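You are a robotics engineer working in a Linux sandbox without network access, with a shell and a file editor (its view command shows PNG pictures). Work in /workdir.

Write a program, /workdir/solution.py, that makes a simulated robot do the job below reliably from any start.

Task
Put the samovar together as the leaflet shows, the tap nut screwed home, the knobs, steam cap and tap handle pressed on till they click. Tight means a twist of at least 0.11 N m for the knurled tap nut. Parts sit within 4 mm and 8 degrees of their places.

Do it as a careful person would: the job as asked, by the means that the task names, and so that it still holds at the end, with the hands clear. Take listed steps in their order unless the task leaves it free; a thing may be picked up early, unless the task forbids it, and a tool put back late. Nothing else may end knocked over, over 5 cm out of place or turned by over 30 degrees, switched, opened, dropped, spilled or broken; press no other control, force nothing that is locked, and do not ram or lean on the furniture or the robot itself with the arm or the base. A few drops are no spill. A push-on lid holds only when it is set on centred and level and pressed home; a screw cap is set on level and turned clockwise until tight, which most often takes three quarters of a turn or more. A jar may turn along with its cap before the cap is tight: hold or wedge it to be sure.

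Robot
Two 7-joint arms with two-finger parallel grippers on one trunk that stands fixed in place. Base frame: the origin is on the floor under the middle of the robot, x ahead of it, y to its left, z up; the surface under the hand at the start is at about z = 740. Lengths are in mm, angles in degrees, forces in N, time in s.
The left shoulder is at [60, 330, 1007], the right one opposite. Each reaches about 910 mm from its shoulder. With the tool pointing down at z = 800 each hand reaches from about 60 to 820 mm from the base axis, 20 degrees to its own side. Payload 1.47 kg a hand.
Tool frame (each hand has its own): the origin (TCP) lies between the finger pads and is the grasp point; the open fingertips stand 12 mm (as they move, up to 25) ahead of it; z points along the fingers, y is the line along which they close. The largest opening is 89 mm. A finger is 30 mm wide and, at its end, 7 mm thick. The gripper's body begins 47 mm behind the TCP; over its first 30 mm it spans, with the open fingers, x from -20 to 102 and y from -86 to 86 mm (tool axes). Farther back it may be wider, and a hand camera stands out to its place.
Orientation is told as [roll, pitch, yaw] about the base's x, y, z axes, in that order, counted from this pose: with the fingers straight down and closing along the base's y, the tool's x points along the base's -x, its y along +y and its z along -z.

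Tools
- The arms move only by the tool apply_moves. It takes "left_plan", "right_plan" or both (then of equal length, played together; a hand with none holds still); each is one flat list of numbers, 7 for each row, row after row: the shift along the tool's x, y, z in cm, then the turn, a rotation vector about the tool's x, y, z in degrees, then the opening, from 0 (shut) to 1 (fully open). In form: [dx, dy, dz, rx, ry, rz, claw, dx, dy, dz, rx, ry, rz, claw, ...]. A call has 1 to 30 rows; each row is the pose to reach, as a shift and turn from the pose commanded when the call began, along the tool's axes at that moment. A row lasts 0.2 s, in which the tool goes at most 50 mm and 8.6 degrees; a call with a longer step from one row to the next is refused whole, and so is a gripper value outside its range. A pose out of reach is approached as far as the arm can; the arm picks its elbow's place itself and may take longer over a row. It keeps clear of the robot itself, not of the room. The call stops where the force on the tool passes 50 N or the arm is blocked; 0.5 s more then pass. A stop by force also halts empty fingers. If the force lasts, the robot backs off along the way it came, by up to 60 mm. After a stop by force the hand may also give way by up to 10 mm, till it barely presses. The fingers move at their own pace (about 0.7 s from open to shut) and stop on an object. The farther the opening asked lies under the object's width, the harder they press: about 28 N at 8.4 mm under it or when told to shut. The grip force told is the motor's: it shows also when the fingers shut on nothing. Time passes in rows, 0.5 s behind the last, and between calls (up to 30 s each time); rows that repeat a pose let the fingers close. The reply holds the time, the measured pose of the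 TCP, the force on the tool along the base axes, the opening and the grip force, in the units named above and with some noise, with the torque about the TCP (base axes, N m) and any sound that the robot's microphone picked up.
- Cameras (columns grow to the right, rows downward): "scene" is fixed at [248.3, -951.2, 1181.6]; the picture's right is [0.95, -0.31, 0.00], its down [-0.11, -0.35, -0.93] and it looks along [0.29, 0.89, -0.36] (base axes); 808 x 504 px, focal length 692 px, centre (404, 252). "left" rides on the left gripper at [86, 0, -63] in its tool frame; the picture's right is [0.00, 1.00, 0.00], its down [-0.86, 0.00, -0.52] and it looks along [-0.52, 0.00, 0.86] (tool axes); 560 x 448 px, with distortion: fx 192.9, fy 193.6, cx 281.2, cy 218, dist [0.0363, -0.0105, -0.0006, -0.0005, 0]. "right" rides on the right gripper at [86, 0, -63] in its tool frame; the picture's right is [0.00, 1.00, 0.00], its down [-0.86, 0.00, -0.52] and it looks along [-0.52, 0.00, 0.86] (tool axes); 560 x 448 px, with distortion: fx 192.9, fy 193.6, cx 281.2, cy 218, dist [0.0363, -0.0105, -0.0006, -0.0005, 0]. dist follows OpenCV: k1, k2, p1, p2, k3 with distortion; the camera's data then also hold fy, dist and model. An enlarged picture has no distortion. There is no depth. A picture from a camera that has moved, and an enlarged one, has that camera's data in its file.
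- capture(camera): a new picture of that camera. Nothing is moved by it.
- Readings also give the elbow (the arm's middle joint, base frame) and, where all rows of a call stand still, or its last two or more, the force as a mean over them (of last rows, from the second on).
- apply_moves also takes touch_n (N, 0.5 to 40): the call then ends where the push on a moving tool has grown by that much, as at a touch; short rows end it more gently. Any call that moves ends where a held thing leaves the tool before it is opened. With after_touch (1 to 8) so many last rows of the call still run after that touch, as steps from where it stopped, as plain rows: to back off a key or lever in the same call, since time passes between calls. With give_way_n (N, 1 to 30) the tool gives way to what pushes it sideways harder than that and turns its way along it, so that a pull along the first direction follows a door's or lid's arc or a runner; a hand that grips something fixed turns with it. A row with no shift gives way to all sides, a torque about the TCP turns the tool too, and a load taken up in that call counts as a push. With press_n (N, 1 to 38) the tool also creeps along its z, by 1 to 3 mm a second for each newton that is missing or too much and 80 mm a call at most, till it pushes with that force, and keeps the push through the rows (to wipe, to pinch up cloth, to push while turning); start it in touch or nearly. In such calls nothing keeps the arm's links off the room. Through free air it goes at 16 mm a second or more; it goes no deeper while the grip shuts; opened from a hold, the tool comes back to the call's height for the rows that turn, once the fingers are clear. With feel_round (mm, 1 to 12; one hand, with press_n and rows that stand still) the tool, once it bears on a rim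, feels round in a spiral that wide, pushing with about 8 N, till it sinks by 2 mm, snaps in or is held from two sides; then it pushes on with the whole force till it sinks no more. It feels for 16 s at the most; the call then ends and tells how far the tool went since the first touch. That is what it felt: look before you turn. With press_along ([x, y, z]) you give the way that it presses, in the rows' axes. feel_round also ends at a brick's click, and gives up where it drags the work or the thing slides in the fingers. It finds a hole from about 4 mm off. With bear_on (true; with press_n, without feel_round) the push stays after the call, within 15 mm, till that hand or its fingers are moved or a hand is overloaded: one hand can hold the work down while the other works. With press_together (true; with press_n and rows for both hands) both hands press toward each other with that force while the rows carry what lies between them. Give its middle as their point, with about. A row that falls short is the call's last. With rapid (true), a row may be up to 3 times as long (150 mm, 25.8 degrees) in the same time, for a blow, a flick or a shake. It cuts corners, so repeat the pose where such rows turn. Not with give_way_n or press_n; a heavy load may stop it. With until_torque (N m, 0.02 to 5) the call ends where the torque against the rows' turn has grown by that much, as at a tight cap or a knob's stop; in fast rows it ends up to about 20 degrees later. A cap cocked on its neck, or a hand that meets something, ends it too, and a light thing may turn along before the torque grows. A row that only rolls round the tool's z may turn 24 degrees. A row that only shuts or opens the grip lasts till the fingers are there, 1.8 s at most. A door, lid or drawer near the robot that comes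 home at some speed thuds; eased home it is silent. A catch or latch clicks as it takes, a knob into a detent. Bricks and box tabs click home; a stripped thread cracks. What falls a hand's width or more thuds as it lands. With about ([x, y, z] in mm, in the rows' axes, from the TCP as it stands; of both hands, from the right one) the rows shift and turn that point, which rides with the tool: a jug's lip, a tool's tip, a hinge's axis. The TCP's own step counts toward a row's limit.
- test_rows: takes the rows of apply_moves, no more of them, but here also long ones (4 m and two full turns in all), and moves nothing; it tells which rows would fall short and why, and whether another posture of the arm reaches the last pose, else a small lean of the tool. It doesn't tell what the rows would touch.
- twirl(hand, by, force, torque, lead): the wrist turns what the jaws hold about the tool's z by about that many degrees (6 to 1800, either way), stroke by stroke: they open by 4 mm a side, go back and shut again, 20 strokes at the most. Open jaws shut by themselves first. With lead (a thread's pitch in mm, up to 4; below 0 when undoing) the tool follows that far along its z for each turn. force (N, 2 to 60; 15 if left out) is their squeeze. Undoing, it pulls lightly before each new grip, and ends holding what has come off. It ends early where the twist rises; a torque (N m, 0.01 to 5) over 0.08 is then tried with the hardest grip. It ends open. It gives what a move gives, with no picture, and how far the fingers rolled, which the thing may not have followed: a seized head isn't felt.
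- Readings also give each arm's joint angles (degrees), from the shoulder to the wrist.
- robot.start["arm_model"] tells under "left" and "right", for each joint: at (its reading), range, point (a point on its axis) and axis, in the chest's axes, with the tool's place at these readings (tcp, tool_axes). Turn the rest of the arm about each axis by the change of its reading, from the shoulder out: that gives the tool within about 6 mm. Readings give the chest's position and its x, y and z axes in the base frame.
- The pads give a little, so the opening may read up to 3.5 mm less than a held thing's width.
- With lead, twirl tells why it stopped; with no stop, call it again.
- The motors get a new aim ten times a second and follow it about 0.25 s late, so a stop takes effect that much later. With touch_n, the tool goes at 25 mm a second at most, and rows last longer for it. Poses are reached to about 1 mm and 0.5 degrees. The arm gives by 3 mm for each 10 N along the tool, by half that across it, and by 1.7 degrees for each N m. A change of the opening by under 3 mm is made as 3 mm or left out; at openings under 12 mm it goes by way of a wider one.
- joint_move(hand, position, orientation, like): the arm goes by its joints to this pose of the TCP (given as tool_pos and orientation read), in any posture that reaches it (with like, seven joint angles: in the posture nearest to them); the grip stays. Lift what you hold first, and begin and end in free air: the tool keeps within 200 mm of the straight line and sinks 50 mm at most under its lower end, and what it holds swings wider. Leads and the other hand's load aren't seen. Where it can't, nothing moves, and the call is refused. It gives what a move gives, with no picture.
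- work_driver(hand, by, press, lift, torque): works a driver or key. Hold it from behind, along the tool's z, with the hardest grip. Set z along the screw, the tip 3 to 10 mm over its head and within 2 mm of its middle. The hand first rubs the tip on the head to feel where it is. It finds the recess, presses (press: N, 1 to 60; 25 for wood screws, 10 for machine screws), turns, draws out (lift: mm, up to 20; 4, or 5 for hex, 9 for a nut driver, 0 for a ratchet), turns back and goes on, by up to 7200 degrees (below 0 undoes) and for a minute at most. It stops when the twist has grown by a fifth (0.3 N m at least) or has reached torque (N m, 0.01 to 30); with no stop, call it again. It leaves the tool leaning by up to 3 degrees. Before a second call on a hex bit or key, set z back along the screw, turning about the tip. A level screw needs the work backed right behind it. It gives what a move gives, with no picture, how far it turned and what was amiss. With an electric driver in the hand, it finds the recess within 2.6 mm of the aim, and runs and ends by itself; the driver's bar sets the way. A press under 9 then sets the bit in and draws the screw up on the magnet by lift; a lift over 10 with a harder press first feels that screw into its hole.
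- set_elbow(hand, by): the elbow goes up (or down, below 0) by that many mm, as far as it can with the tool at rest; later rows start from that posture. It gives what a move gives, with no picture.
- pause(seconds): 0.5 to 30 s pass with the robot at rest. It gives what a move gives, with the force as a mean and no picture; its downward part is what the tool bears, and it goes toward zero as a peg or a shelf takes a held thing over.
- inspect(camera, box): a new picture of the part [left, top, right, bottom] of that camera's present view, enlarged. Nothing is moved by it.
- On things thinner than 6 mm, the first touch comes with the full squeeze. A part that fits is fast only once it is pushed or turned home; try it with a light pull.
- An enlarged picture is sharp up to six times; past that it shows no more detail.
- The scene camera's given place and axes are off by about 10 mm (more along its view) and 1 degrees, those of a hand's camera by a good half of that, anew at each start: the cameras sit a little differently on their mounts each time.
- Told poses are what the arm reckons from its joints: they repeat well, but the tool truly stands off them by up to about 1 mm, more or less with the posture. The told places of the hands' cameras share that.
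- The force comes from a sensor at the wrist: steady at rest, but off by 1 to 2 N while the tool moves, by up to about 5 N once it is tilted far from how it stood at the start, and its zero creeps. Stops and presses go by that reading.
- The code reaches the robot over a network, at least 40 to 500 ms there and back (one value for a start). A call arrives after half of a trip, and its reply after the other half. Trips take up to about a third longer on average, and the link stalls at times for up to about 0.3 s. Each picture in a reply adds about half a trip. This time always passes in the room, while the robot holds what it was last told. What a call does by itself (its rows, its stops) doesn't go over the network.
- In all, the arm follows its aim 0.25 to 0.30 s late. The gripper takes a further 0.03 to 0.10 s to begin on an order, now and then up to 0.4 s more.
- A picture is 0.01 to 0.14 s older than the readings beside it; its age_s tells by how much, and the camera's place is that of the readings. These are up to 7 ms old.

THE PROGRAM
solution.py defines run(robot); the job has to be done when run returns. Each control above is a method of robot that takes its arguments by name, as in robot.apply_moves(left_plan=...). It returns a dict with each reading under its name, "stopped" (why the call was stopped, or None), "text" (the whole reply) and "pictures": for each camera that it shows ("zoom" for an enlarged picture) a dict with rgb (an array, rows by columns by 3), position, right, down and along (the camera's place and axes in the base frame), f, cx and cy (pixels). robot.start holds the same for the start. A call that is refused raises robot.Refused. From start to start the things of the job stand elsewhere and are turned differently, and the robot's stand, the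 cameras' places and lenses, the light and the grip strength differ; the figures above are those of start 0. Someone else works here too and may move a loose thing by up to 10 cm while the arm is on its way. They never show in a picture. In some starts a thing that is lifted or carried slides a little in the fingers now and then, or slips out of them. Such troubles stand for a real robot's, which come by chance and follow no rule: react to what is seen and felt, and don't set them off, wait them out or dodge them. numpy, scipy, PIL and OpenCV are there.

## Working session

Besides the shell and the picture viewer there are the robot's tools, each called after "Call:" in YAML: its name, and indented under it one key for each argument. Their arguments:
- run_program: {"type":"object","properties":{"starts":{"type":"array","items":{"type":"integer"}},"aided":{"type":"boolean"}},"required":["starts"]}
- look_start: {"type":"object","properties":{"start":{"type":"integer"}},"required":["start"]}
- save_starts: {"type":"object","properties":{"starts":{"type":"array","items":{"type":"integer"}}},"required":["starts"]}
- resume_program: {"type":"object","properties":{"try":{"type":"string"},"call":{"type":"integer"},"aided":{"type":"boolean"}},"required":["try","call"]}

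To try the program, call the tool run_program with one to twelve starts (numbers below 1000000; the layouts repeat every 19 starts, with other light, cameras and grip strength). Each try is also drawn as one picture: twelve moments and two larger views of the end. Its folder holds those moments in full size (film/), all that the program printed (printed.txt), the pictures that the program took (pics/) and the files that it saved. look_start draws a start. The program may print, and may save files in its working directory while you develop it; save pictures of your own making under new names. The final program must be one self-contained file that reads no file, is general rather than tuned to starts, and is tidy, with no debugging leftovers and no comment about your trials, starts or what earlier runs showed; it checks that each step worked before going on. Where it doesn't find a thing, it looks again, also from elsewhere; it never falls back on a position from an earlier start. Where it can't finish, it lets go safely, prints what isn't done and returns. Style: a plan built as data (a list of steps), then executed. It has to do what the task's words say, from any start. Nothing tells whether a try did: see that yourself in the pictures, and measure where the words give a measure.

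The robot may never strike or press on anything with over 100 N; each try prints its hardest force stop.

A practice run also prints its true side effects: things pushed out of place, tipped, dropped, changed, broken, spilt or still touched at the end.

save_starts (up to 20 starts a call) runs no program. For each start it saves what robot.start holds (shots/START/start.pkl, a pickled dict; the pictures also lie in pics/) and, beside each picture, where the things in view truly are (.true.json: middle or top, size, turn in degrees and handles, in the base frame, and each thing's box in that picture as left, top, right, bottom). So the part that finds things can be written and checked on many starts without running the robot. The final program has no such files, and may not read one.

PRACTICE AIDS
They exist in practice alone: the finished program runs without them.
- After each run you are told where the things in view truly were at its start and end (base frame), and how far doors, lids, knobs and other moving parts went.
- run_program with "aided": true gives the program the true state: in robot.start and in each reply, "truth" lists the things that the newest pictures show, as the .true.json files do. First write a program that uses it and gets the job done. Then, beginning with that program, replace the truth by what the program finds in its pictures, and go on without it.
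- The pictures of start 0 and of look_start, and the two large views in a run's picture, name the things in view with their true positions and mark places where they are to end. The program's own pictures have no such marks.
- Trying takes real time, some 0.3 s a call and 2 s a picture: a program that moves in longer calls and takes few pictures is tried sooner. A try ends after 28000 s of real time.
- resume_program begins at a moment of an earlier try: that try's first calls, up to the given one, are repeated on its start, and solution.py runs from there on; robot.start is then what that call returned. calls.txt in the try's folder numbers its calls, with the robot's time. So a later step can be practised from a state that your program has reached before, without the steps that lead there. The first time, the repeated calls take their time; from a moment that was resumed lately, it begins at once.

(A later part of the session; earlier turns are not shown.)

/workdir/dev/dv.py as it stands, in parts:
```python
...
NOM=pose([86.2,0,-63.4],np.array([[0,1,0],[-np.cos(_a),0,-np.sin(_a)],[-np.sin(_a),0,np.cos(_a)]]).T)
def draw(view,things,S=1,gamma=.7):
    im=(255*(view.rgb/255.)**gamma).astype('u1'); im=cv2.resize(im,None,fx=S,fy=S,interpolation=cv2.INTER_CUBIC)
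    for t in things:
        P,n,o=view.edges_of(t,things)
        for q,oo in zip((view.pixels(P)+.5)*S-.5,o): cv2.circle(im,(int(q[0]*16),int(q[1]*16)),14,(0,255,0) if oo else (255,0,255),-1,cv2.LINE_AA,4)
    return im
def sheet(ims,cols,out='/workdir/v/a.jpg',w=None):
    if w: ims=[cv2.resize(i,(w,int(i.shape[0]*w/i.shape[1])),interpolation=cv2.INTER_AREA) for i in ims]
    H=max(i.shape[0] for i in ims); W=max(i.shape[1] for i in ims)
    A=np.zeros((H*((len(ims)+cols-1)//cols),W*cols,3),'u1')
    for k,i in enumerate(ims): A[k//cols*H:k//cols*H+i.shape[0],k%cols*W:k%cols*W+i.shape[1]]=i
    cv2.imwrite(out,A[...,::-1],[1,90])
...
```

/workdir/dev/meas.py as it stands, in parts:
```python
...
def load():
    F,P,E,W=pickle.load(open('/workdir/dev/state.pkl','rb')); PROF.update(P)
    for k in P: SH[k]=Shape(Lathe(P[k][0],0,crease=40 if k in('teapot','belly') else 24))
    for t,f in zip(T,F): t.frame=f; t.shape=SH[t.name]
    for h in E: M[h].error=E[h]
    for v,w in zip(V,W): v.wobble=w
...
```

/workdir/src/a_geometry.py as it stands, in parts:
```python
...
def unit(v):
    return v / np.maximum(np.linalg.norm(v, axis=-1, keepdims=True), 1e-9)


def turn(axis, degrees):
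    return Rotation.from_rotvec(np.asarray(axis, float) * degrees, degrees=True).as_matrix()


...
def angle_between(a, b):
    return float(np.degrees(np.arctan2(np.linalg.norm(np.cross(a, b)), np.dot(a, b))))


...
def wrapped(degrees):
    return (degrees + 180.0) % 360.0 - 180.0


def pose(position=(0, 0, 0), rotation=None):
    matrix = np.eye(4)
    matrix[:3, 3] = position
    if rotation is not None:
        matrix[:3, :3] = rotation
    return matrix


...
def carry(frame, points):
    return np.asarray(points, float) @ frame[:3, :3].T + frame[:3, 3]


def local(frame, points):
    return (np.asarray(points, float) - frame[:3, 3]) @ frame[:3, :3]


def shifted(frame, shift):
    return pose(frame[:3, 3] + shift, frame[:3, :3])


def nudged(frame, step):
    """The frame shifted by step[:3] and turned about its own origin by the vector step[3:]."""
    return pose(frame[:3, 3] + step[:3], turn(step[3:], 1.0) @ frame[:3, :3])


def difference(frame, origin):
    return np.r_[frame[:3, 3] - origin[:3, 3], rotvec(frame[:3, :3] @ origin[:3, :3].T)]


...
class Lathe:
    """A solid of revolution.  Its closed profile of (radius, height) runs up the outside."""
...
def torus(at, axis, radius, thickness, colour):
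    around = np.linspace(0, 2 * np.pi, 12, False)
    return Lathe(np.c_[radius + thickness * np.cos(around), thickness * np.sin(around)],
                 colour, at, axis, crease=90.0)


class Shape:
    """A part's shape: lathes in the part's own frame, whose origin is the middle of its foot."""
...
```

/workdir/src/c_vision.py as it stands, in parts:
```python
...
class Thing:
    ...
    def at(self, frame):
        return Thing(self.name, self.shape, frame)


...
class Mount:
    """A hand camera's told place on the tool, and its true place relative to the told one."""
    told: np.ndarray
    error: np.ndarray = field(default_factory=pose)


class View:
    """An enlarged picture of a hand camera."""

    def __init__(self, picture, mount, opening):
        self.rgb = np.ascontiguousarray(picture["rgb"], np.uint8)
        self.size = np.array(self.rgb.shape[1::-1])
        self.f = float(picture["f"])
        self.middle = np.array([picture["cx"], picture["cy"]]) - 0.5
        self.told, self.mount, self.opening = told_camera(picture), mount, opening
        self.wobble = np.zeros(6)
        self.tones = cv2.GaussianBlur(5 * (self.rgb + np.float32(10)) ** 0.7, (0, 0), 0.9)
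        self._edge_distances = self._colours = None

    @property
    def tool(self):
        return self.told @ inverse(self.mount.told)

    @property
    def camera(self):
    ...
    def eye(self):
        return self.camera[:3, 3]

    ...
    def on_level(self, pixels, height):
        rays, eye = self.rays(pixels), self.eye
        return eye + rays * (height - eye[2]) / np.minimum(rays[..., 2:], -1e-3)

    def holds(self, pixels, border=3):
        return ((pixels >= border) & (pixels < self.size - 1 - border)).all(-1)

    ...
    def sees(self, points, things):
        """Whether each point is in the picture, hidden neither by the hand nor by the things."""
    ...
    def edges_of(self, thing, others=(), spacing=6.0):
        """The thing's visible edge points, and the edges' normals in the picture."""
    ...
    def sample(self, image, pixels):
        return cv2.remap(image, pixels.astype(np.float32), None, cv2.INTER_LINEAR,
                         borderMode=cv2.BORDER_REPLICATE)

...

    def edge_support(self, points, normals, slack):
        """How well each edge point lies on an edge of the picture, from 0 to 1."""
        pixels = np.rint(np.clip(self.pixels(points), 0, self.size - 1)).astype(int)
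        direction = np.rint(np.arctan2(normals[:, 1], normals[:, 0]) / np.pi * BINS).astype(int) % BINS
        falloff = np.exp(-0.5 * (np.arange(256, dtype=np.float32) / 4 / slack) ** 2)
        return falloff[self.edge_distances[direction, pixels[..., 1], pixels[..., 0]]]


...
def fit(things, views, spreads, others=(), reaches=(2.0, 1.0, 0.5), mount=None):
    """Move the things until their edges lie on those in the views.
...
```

View /workdir/v/a.jpg

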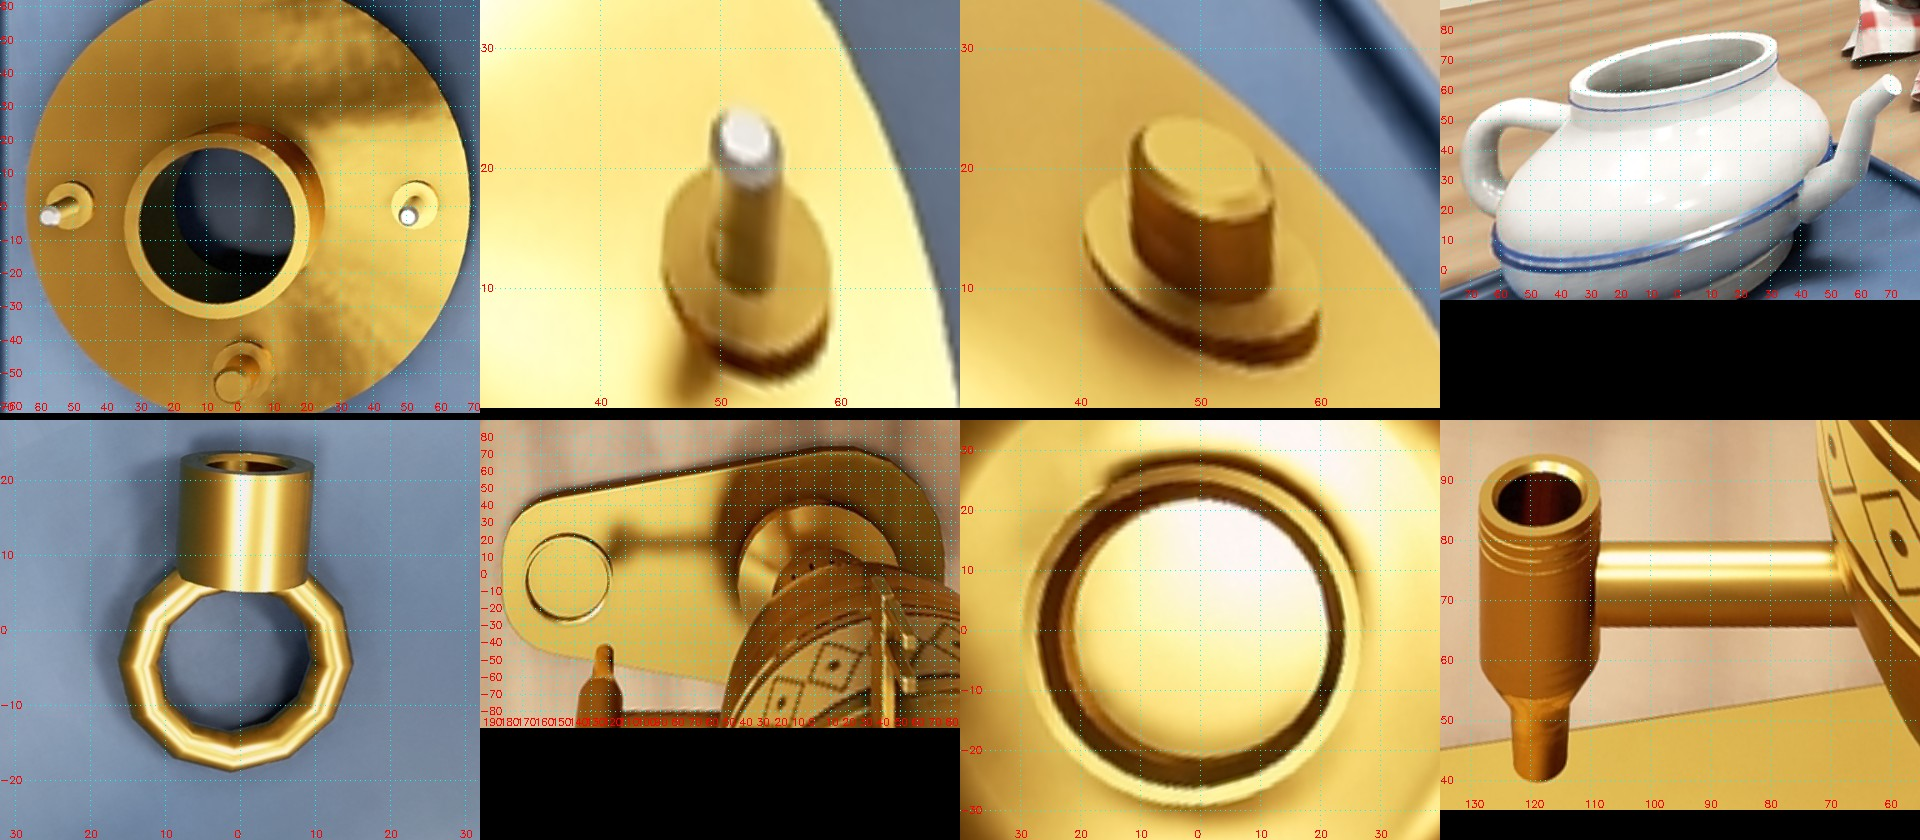

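```bash
cd /workdir; cat > src/b_parts.py <<'E'
# ---------------------------------------------------------------- the parts

BRASS, COPPER, BLACK, PALE = range(4)

# Places on the body, whose tap points along its -y, and on the lid, whose vent does too.
RING_AT = np.array([0.0, -143.0, 0.0])
TAP_AT = np.array([0.0, -118.3, 0.0])
FORK_X, FORK_Y, FORK_Z = 104.2, 27.0, 131.0
PIN_X, VENT_Y, BOSS_Z = 52.0, -50.0, 12.0


def chain(points, radius, colour):
    return [rod(a, b, radius, colour) for a, b in zip(points, points[1:])]


def fork(side, y):
    return [rod((side * 64, y, 125), (side * 112, y, 125), 2.8, BRASS, drawn=False),
            *[rod((side * x, y, 128), (side * x, y, 137), 1.9, BRASS) for x in (FORK_X - 6, FORK_X + 6)]]


def stud(at, boss, radius, top):
    return Lathe([(0, 9), (boss, 9), (boss, BOSS_Z), (radius, BOSS_Z), (radius, top - 0.8),
                  (radius - 0.8, top), (0, top)], BRASS, at)


SHAPES = {
    "body": Shape(
        Lathe([(0, 5), (46, 5), (46, 11), (27, 21), (27, 36.4), (44.9, 44.7), (60.5, 60.9), (68.1, 74.9),
               (71.7, 93.8), (71.6, 111), (70.5, 126), (66.2, 150), (63, 150), (68.5, 110), (66, 80),
               (57, 62), (43, 48), (26, 46), (26, 59), (24, 59), (22, 55), (22, 46), (0, 46)],
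              BRASS, crease=40.0),
        Lathe([(0, 43.5), (4.4, 43.5), (5.4, 57.6), (10, 62), (10, 88), (8, 88), (7, 87), (7, 66), (0, 66)],
              BRASS, TAP_AT),
        Lathe([(22.8, 4), (25.2, 4), (25.2, 7.2), (23, 7.2)], BRASS, RING_AT),
        rod((0, -66, 73.5), (0, -110, 73.5), 6, BRASS),
        *[rod((0, y, 0), (0, y, 4), radius, BRASS, drawn=False) for y, radius in ((0, 70), (-80, 55), (-141, 44))],
        *[lathe for side, y in product((-1, 1), (-FORK_Y, FORK_Y)) for lathe in fork(side, y)]),
    "drip bowl": Shape(Lathe([(0, 0), (21.5, 0), (22, 5), (27.9, 13.7), (29, 27), (27, 27), (26.3, 14.7),
                              (20, 5), (0, 5)], COPPER, crease=35.0)),
    "tap cone": Shape(Lathe([(0, 0), (5, 0), (6.5, 1.5), (6.5, 22), (5, 22), (5, 45), (4, 46), (0, 46)], PALE)),
    "tap nut": Shape(Lathe([(10.5, 0), (13.5, 0), (13.5, 12), (5.5, 12), (5.5, 9), (10.5, 9)], BRASS)),
    "tap handle": Shape(Lathe([(0, 13), (5.2, 13), (5.2, 0), (8.5, 0), (8.5, 16), (0, 16)], BRASS),
                        torus((0, 0, 27), EY, 12.8, 3.1, BRASS)),
    "grip": Shape(Lathe([(0, 8), (7, 8), (8.7, 10.5), (9, 31), (8.7, 51.5), (7, 54), (0, 54)], COPPER),
                  rod((0, 0, 0), (0, 0, 8), 3, PALE), rod((0, 0, 54), (0, 0, 62), 3, PALE)),
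    "fire tube": Shape(Lathe([(18.5, 0), (21, 0), (21, 140), (18.5, 140)], COPPER)),
    "basket": Shape(Lathe([(0, 0), (17.5, 0), (17.5, 35), (15.5, 35), (15.5, 3), (3, 3), (3, 62), (6.4, 64),
                           (6.4, 74), (4.4, 76), (0, 76)], BLACK)),
    "lid": Shape(Lathe([(22, 0), (62, 0), (62, 5), (68, 5), (68, 8.7), (26, 16), (26, 30), (22, 30)], BRASS),
                 stud((-PIN_X, 0, 0), 7, 2.8, 22), stud((PIN_X, 0, 0), 7, 2.8, 22),
                 stud((0, VENT_Y, 0), 8.5, 5.2, 20)),
    "steam cap": Shape(Lathe([(0, 9), (5.4, 9), (5.4, 0), (8.5, 0), (8.5, 10), (5, 14), (0, 14)], COPPER)),
    "knob": Shape(Lathe([(0, 11), (3, 11), (3, 0), (7, 0), (7, 5.5), (10, 11), (10, 18), (6, 22), (0, 22)], BLACK)),
    "crown": Shape(Lathe([(22, 0), (25, 0), (25, 17.5), (36, 28), (36, 39.5), (38, 42), (35.5, 42), (33, 32),
                          (22, 32), (22, 17), (17, 14), (17, 10), (22, 10)], BRASS)),
    "teapot": Shape(
        Lathe([(0, 0), (30, 0), (30, 6), (40, 15.8), (43.7, 28), (42.2, 39.4), (35.4, 51.9), (27, 59),
               (27, 70), (23.5, 70), (23.5, 58), (40, 28), (0, 4)], PALE, crease=50.0),
        *chain([(40, 0, 21), (56, 0, 32), (62, 0, 50), (70, 0, 61)], 5.0, PALE),
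        *chain([(-34, 0, 51), (-57, 0, 53), (-68, 0, 40), (-62, 0, 23), (-38, 0, 14)], 4.3, PALE)),
    "strainer": Shape(Lathe([(0, 0), (19.2, 0), (22.5, 36), (26.5, 36), (26.5, 45), (22, 45), (20.4, 44), (18, 3),
                             (0, 3)], PALE, crease=40.0)),
    "teapot lid": Shape(Lathe([(0, 0), (19.3, 0), (19.3, 6), (26, 6), (26, 8.7), (5, 15.2), (8.3, 22),
                               (8.2, 26.3), (4.5, 30), (0, 30)], PALE, crease=60.0)),
}


E
cat > src/d_search.py <<'E'
# ---------------------------------------------------------------- finding things

TRAY_SIZE, TRAY_CORNER, TRAY_EDGE_Z, TRAY_RIM_Z = np.array([303.0, 283.0]), 14.0, 3.0, 8.0
ON_A_LEVEL = [4.0, 4.0, 0.7, 0.3, 0.3, 8.0]
ANY_WAY = [4.0, 4.0, 3.0, 8.0, 8.0, 8.0]


def blueness(view):
    red, _, blue = cv2.split(cv2.GaussianBlur(view.rgb.astype(np.float32), (0, 0), 1.2))
    return (blue - red) / (blue + red + 20)


def tray_region(view, near):
    """The outline, in pixels, of the tray-sized blue patch that lies nearest to a point."""
    mask = cv2.morphologyEx((blueness(view) > 0.08).astype(np.uint8), cv2.MORPH_OPEN, np.ones((5, 5)))
    patches = []
    for outline in cv2.findContours(mask, cv2.RETR_EXTERNAL, cv2.CHAIN_APPROX_SIMPLE)[0]:
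        ground = view.on_level(outline[:, 0], TABLE_Z + TRAY_FLOOR)[:, :2].astype(np.float32)
        middle, sides, _ = cv2.minAreaRect(ground)
        if cv2.contourArea(ground) > 0.2 * TRAY_SIZE.prod() and max(sides) < 1.5 * TRAY_SIZE[0]:
            patches.append((np.linalg.norm(np.subtract(middle, near[:2])), np.array(middle), outline))
    distance, middle, outline = min(patches, key=lambda patch: patch[0], default=(np.inf, None, None))
    return (middle, outline) if distance < 320 else (None, None)


def tray_border(view, near):
    """Pixels where the tray's blue meets the table's wood."""
    _, outline = tray_region(view, near)
    if outline is None:
        return np.zeros((0, 2))
    blue = blueness(view)
    band = cv2.polylines(np.zeros(blue.shape, np.uint8), [cv2.convexHull(outline)], True, 1, 21)
    wood = np.percentile(blue[band > 0], 20)
    cool = (blue > 0.4 * wood).astype(np.uint8)
    border = cool - cv2.erode(cool, cv2.getStructuringElement(cv2.MORPH_CROSS, (3, 3)))
    for beside, size in ((blue > 0.08, 13), (blue < 0.65 * wood, 9)):
        border &= cv2.dilate(beside.astype(np.uint8), np.ones((size, size)))
    return np.argwhere(border & band)[::5, ::-1]


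def beyond_tray(tray, points):
    """How far the points lie outside the tray's outline; negative inside."""
    out = np.abs(local(tray, points)[..., :2]) - TRAY_SIZE / 2 + TRAY_CORNER
    return np.linalg.norm(np.maximum(out, 0), axis=-1) + np.minimum(out.max(-1), 0) - TRAY_CORNER


def fit_tray(views, middle):
    """Fit the tray's place and, with it, how the camera of these views sits on its mount."""
    mount, borders = views[0].mount, [tray_border(view, middle) for view in views]

    def misses(x):
        mount.error = nudged(pose(), x[:6])
        ground = np.vstack([view.on_level(b, TABLE_Z + TRAY_EDGE_Z) for view, b in zip(views, borders)])
        return np.r_[beyond_tray(pose([*x[6:8], TABLE_Z], turn(EZ, x[8])), ground), x[:3] / 8, x[3:6]]

    fits = []
    for yaw in (0, 30, 60, 90, 120, 150):
        fits.append(least_squares(misses, np.r_[np.zeros(6), middle, yaw], loss="cauchy", f_scale=6, max_nfev=25))
    best = min(fits, key=lambda result: result.cost)
    for scale in (2.0, 0.7):
        best = least_squares(misses, best.x, loss="cauchy", f_scale=scale)
    on_outline = np.abs(misses(best.x)) < 2.0
    return pose([*best.x[6:8], TABLE_Z], turn(EZ, best.x[8])) if on_outline.sum() > 200 else None


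def likeness(thing, views, others=()):
    """How well the views bear out the thing in its place, from 0 to 1; None if they don't show it."""
    edges, weights, colours = [], [], []
    for view in views:
        points, normals, outline = view.edges_of(thing, others)
        if len(points) > 12:
            edges.append(view.edge_support(points, normals, max(1.1, 0.35 * view.scale(thing.centre))))
            weights.append(np.where(outline, 1.0, 0.4))
            every = slice(None, None, 1 + len(thing.shape.skin) // 300)
            skin = carry(thing.frame, thing.shape.skin[every])
            seen = view.sees(skin, [thing, *others])
            colours.append(view.colour_distance(skin[seen], thing.shape.colours[every][seen]) < 1.5)
    if not edges:
        return None
    colours = np.concatenate(colours)
    tint = min(1.0, 0.6 + colours.sum() / max(len(colours), 1))
    return tint * float(np.average(np.concatenate(edges), weights=np.concatenate(weights)))


def shift_scores(thing, views, shifts, step, others=()):
    """The mean support of the thing's edges for each shift of it."""
    total, count = np.zeros(len(shifts)), 8.0
    for view in views:
        points, normals, outline = view.edges_of(thing, others, spacing=7.0)
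        every = slice(None, None, 1 + len(points) // 150)
        weights = np.where(outline[every], 1.0, 0.4)
        slack = max(1.2, 0.6 * step * view.scale(thing.centre))
        total += view.edge_support(points[every] + shifts[:, None], normals[every], slack) @ weights
        count += weights.sum()
    return total / count


def grid(half, step, axes=(EX, EY)):
    line = step * np.arange(-round(half / step), round(half / step) + 1)
    return np.array(list(product(line, repeat=len(axes)))) @ np.array(axes)


def settle(thing, views, spread, others=(), half=4.0, axes=(EX, EY), turns=(np.eye(3),)):
    """Search round the thing's supposed pose, fit it there and tell its likeness."""
    step = max(0.7, half / 10)
    shifts, tried = grid(half, step, axes), []
    for rotation in turns:
        frame = pose(thing.centre, rotation) @ pose(-thing.centre) @ thing.frame
        scores = shift_scores(thing.at(frame), views, shifts, step, [o for o in others if o is not thing])
        tried.append((scores.max(), shifted(frame, shifts[scores.argmax()])))
    thing.frame = max(tried, key=lambda item: item[0])[1]
    fit([thing], views, [spread], others, reaches=(2.0, 1.2, 0.7, 0.4))
    return likeness(thing, views, others) or 0.0


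def resting_ways(shape):
    """The rotations in which a shape can rest on a level, upright first, each with its height."""
    side = np.c_[shape.cloud[:, 1], shape.cloud[:, 2]]
    hull = cv2.approxPolyDP(cv2.convexHull(side.astype(np.float32)), 0.3, True)[:, 0].astype(float)
    weight = shape.skin.mean(0)[1:]
    ways = []
    for a, b in zip(hull, np.roll(hull, -1, axis=0)):
        down = unit(a + (b - a) * np.dot(weight - a, b - a) / np.dot(b - a, b - a) - weight)
        if 0 < np.dot(weight - a, b - a) < np.dot(b - a, b - a) and down[0] < 0.02 and np.linalg.norm(b - a) > 7:
            ways.append(np.degrees(np.arctan2(abs(down[0]), -down[1])))
    return [turn(EX, tilt) for tilt in sorted(set(np.round(ways)))]


def search(thing, views, tilts, middle, half, floor, others):
    """Where round a point the views show this kind of thing best: (likeness, frame), best first."""
    shape, step, cell = thing.shape, np.clip(thing.shape.radius / 8, 2.0, 5.0), 80.0
    round_shape = Shape(shape.lathes[0])
    guesses = []
    for tilt, corner in product(tilts, grid(half, cell) + [*middle[:2], 0]):
        standing = abs(tilt[2, 2]) > 0.99
        centres = corner + grid(cell / 2, step)
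        centres[:, 2] = floor(centres) - ((shape.cloud - shape.centre) @ tilt[2]).min()
        votes, shown = np.zeros((2, len(centres)))
        for view in views:
            if view.sees(centres[len(centres) // 2][None], ())[0]:
                held = view.holds(view.pixels(centres))
                shown += held
                votes += held & (view.colour_distance(centres, shape.colours[0])
                                 < min(0.7 * shape.radius, 25) * view.scale(centres[0]))
        centres = centres[votes > 0.6 * shown]
        for other in others:
            centres = centres[~inside(other, centres)]
        for yaw in (0,) if standing else range(0, 360, 15):
            if len(centres):
                frame = pose(centres.mean(0), turn(EZ, yaw) @ tilt) @ pose(-shape.centre)
                shifts = centres - centres.mean(0)
                scores = shift_scores(Thing("", round_shape if standing else shape, frame), views, shifts, step)
                guesses.append((scores.max(), thing.at(shifted(frame, shifts[scores.argmax()]))))
    found, visited = [], []
    for _, guess in sorted(guesses, key=lambda item: -item[0]):
        if len(visited) < 6 and sum(np.linalg.norm(guess.centre - seen) < 15 for seen in visited) < 2:
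            visited.append(guess.centre)
            standing = abs(guess.frame[2, 2]) > 0.99
            yaws = range(0, 360, 4) if standing and len(shape.lathes) > 1 and len(visited) < 3 else (0,)
            score = settle(guess, views, ON_A_LEVEL if standing else ANY_WAY, others, half=step * 0.7,
                           turns=[turn(EZ, yaw) for yaw in (yaws if standing else (-8, -4, 0, 4, 8))])
            found.append((score, guess.frame))
    return sorted(found, key=lambda item: -item[0])


def inside(thing, points):
    """Whether the points lie in the cylinder round the thing's main lathe."""
    own, profile = local(thing.frame, points), thing.shape.lathes[0].start
    return ((np.hypot(own[:, 0], own[:, 1]) < profile[:, 0].max() + 2)
            & (own[:, 2] > -3) & (own[:, 2] < thing.shape.height + 3) & (thing.name != "body"))


E
python3 - <<'E'
s=open('/workdir/src/c_vision.py').read()
s=s.replace('''    def edge_support(self''','''    def colour_distance(self, points, colour):
        """How many pixels each point lies from a patch of that colour."""
        if self._colours is None:
            smooth = cv2.GaussianBlur(self.rgb.astype(np.float32), (0, 0), 1.0) * self.mount.balance
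            hue, saturation, value = cv2.split(cv2.cvtColor(smooth.astype(np.float32), cv2.COLOR_RGB2HSV))
            hue, chroma = wrapped(hue), saturation * value
            masks = {BRASS: (hue < 85) & (chroma > 12) & (((hue > 36) & (saturation > 0.25))
                                                          | ((hue > 12) & (saturation > 0.68))),
                     COPPER: (hue > -25) & (chroma > 10) & (((hue < 21) & (saturation > 0.2))
                                                            | ((hue < 30) & (saturation > 0.55))),
                     BLACK: (value < 120) & (chroma < 14 + 0.15 * value),
                     PALE: (value > 50) & (saturation < 0.25)}
            self._colours = np.array([
                np.minimum(cv2.distanceTransform(1 - cv2.medianBlur(masks[k].astype(np.uint8), 3),
                                                 cv2.DIST_L2, 3), 255) for k in sorted(masks)], np.uint8)
        pixels = np.rint(np.clip(self.pixels(points), 0, self.size - 1)).astype(int)
        return self._colours[colour, pixels[:, 1], pixels[:, 0]]

    def edge_support(self''')
s=s.replace('''    error: np.ndarray = field(default_factory=pose)
''','''    error: np.ndarray = field(default_factory=pose)
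    balance: np.ndarray = field(default_factory=lambda: np.ones(3))


def stitched(pictures):
    """One picture out of several enlarged ones that were taken from the same place."""
    f = float(np.mean([picture["f"] for picture in pictures]))
    spans = np.array([(np.array([(0, 0), p["rgb"].shape[1::-1]]) - [p["cx"], p["cy"]]) * f / p["f"]
                      for p in pictures])
    low = spans[:, 0].min(0) + 8
    size = tuple((spans[:, 1].max(0) - 8 - low).astype(int))
    total = weight = 1e-9
    for picture, span in zip(pictures, spans):
        scale = f / picture["f"]
        warp = np.c_[np.eye(2) * scale, span[0] - low + (scale - 1) / 2]
        share = np.outer(*[np.bartlett(n) + 1e-3 for n in picture["rgb"].shape[:2]]).astype(np.float32)
        rgb, share = (cv2.warpAffine(image, warp, size, flags=cv2.INTER_CUBIC, borderMode=cv2.BORDER_REPLICATE)
                      for image in (np.ascontiguousarray(picture["rgb"]), share))
        total, weight = total + rgb * share[..., None] ** 2, weight + share[..., None] ** 2
    return {**pictures[-1], "rgb": np.rint(total / weight), "f": f, "cx": -low[0], "cy": -low[1]}
''')
open('/workdir/src/c_vision.py','w').write(s)
E
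cat >> dev/dv.py <<'E'
TN={'copper drip bowl':'drip bowl','tap cone':'tap cone','wooden handle grip':'grip','copper fire tube':'fire tube','charcoal basket':'basket','samovar lid':'lid','samovar crown':'crown','china teapot':'teapot','tea strainer':'strainer','china teapot lid':'teapot lid','knurled tap nut':'tap nut','tap handle':'tap handle','black lid knob':'knob','samovar body':'body'}
E
cat > t.py <<'E'
exec(open('dev/dv.py').read())
for n,s in SHAPES.items(): print(n,[round(angle_between(R[:,2],EZ)) for R in resting_ways(s)],len(s.cloud),end='; ')
ims=[]
for run in ('006_start18','006_start12'):
  D=pickle.load(open(f'runs/{run}/data.pkl','rb'))
  for h,sg in(('right',-1),('left',1)):
    P=[p for p in D['pics'] if p['h']==h and p['tag']=='tile']; m=Mount(NOM)
    V=[View(stitched(P[4*k:4*k+4]),m,88.8) for k in (0,1,3,5)]
    t0=time.time(); mid,_=tray_region(V[1],np.array([450,sg*300])); tray=fit_tray(V,mid); print('\n',run,h,mid,difference(tray,pose()),difference(m.error,pose()),time.time()-t0)
    for v in V:
        g=grid(200,10)+tray[:3,3]; b=beyond_tray(tray,g); s=v.sees(g,()); c=v.sample(v.rgb,v.pixels(g)[None])[0]; print(np.median(c[s&(b<-10)],0),np.median(c[s&(b>10)],0),end='')
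    floor=lambda p:TABLE_Z+TRAY_FLOOR*(beyond_tray(tray,p)<0)
    F=[]
    for n in (['body','drip bowl','strainer','teapot lid','basket','grip','grip','tap handle','tap nut','knob','knob','steam cap','tap cone'] if sg<0 else ['body','lid','teapot','fire tube','crown']):
        t=Thing(n,SHAPES[n]); t0=time.time()
        r=search(t,V,[turn(EX,{'grip':90,'tap handle':103}.get(n,0))],tray[:3,3]-(sg*300*EY if n=='body' else 0),160 if n=='body' else 240,floor,F)
        t.frame=r[0][1]; F.append(t)
        e=min([t.centre-q['centre'] for q in D['truth'] if TN[q['name']]==n],key=np.linalg.norm,default=0)
        print('\n',n,np.array([a for a,f in r if a==r[0][0] or np.linalg.norm(t.at(f).centre-t.centre)>3][:3]),e,round(time.time()-t0,1),end='')
    fit(F,V,[[3,3,.05,.05,.05,3] if t.lean<5 else ANY_WAY for t in F],reaches=(2,1.5,1,1),mount=m); print('\n',difference(m.error,pose()))
    ims.append(draw(V[1],F))
sheet(ims,2,w=950)
E
time python3 t.py
```

```text
body [0, 135, 180] 6646; drip bowl [0, 65, 180] 810; tap cone [0, 90, 180] 275; tap nut [0, 90, 180] 594; tap handle [0, 103] 797; grip [89, 91] 336; fire tube [0, 90, 180] 834; basket [0, 90, 180] 474; lid [0, 180] 1469; steam cap [0, 90, 180] 326; knob [0, 75, 180] 423; crown [0, 69, 180] 924; teapot [0, 58, 73, 97, 116, 180] 1599; strainer [0, 79, 180] 835; teapot lid [0, 135, 180] 628; 
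 006_start18 right [ 405.95 -320.55] [ 410.58 -324.74  740.      0.      0.     -0.4 ] [ -0.06   3.54 -11.61  -0.34   0.4    0.03] 0.4299929141998291
[ 93. 110. 136.] [182. 142. 102.][ 95. 111. 135.] [188. 147. 106.][114. 132. 157.] [197. 155. 113.][107. 124. 150.] [190. 148. 108.]
 body [0.69 0.31 0.17] [56.03  2.54 -2.25] 10.9
 drip bowl [0.87 0.35 0.22] [ 0.67  0.53 -2.28] 1.0
 strainer [0.8  0.27 0.24] [ 0.77 -0.25 -2.02] 1.2
 teapot lid [0.83 0.24 0.21] [ 0.23 -0.79 -1.67] 1.1
 basket [0.69 0.19 0.17] [ 1.59  0.22 -2.76] 1.1
 grip [0.63 0.44 0.42] [-0.21  1.28 -4.68] 8.4
 grip [0.61 0.22 0.22] [ 0.14  1.49 -3.68] 8.4
 tap handle [0.72 0.29 0.28] [ 1.32  0.24 -3.88] 7.2
 tap nut [0.91 0.26 0.25] [-0.06  0.38 -3.01] 0.9
 knob [0.82 0.72 0.48] [-0.74  0.87 -2.2 ] 1.0
 knob [0.72 0.48 0.48] [ 0.54  1.88 -2.  ] 1.0
 steam cap [0.89 0.3  0.25] 0 0.9
 tap cone [0.64 0.34 0.28] [-0.66  0.44 -1.83] 1.0
 [ -0.1    4.39 -11.11  -0.26   0.43  -0.1 ]

 006_start18 left [423.56 279.49] [414.41 278.46 740.     0.     0.   179.67] [ 5.1  -5.48  3.47 -0.54  0.43 -0.08] 0.41835856437683105
[ 98. 115. 141.] [186. 147. 108.][102. 113. 133.] [194. 156. 115.][111.  128.  132.5] [192. 153. 115.][106. 124. 139.] [183. 146. 110.]
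 body [0.68 0.28 0.17] [56.17  0.72 -2.15] 11.1
 lid [0.81 0.19 0.14] [-0.83 -0.13 -3.17] 5.7
 teapot [0.6  0.33 0.19] [ 0.72  1.41 -2.14] 6.3
 fire tube [0.85 0.31 0.29] [ 1.72 -0.02 -2.39] 0.9
 crown [0.78 0.15 0.12] [ 0.26 -1.92 -3.29] 1.3
 [ 5.59 -4.86  4.36 -0.52  0.34  0.03]

 006_start12 right [ 517.43 -317.9 ] [ 510.16 -324.32  740.      0.      0.     -0.34] [-4.9   2.87 11.72 -0.31 -0.14  0.06] 0.3940541744232178
[131. 143. 173.] [214. 167. 126.][107. 117. 147.] [211. 162. 121.][130. 143. 175.] [222. 173. 133.][119. 132. 164.] [205. 157. 116.]
 body [0.66 0.3  0.1 ] [55.48  8.87 -1.75] 11.5
 drip bowl [0.87 0.22 0.19] [ 0.64  0.89 -2.3 ] 1.1
 strainer [0.81 0.26 0.25] [ 0.56  0.27 -2.27] 1.1
 teapot lid [0.81 0.27 0.26] [ 0.01 -0.43 -2.08] 1.1
 basket [0.72 0.17 0.17] [ 1.23  0.75 -2.94] 1.1
 grip [0.62 0.43 0.43] [ 0.68  1.43 -2.73] 10.0
 grip [0.43 0.34 0.34] [3.14 0.66 0.19] 9.9
 tap handle [0.74 0.62 0.4 ] [-0.48  0.65 -4.64] 8.1
 tap nut [0.87 0.87 0.33] [-1.11  1.14 -2.56] 0.8
 knob [0.79 0.78 0.47] [-0.73  2.47 -2.82] 0.9
 knob [0.78 0.47 0.42] [-0.25  0.16 -3.19] 0.9
 steam cap [0.92 0.41 0.37] 0 0.8
 tap cone [0.64 0.36 0.3 ] [-0.55  0.74 -0.2 ] 1.0
 [-5.17  3.52 11.97 -0.26 -0.06 -0.12]

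 006_start12 left [532.76 281.64] [ 531.72  283.86  740.     -0.     -0.   -177.08] [-0.7  -2.22  0.29 -0.47  0.35 -1.01] 0.34430980682373047
[ 84.  93. 113.] [173. 132. 100.][ 98. 105. 120.] [191. 147. 112.][ 97. 110. 119.] [182. 143. 111.][100. 115. 140.] [185. 143. 109.]
 body [0.49 0.22 0.19] [57.46  8.62 -0.66] 11.5
 lid [0.77 0.41 0.15] [-0.43 -0.3  -2.94] 6.8
 teapot [0.64 0.26 0.17] [-0.1   1.59 -2.91] 6.8
 fire tube [0.7  0.3  0.26] [ 0.9  -0.28 -1.23] 1.0
 crown [0.74 0.19 0.11] [ 0.51 -0.65 -2.89] 1.5
 [-0.68 -0.92  1.18 -0.35  0.35 -0.91]
real	2m33.412s
user	2m31.881s
sys	0m0.684s
```

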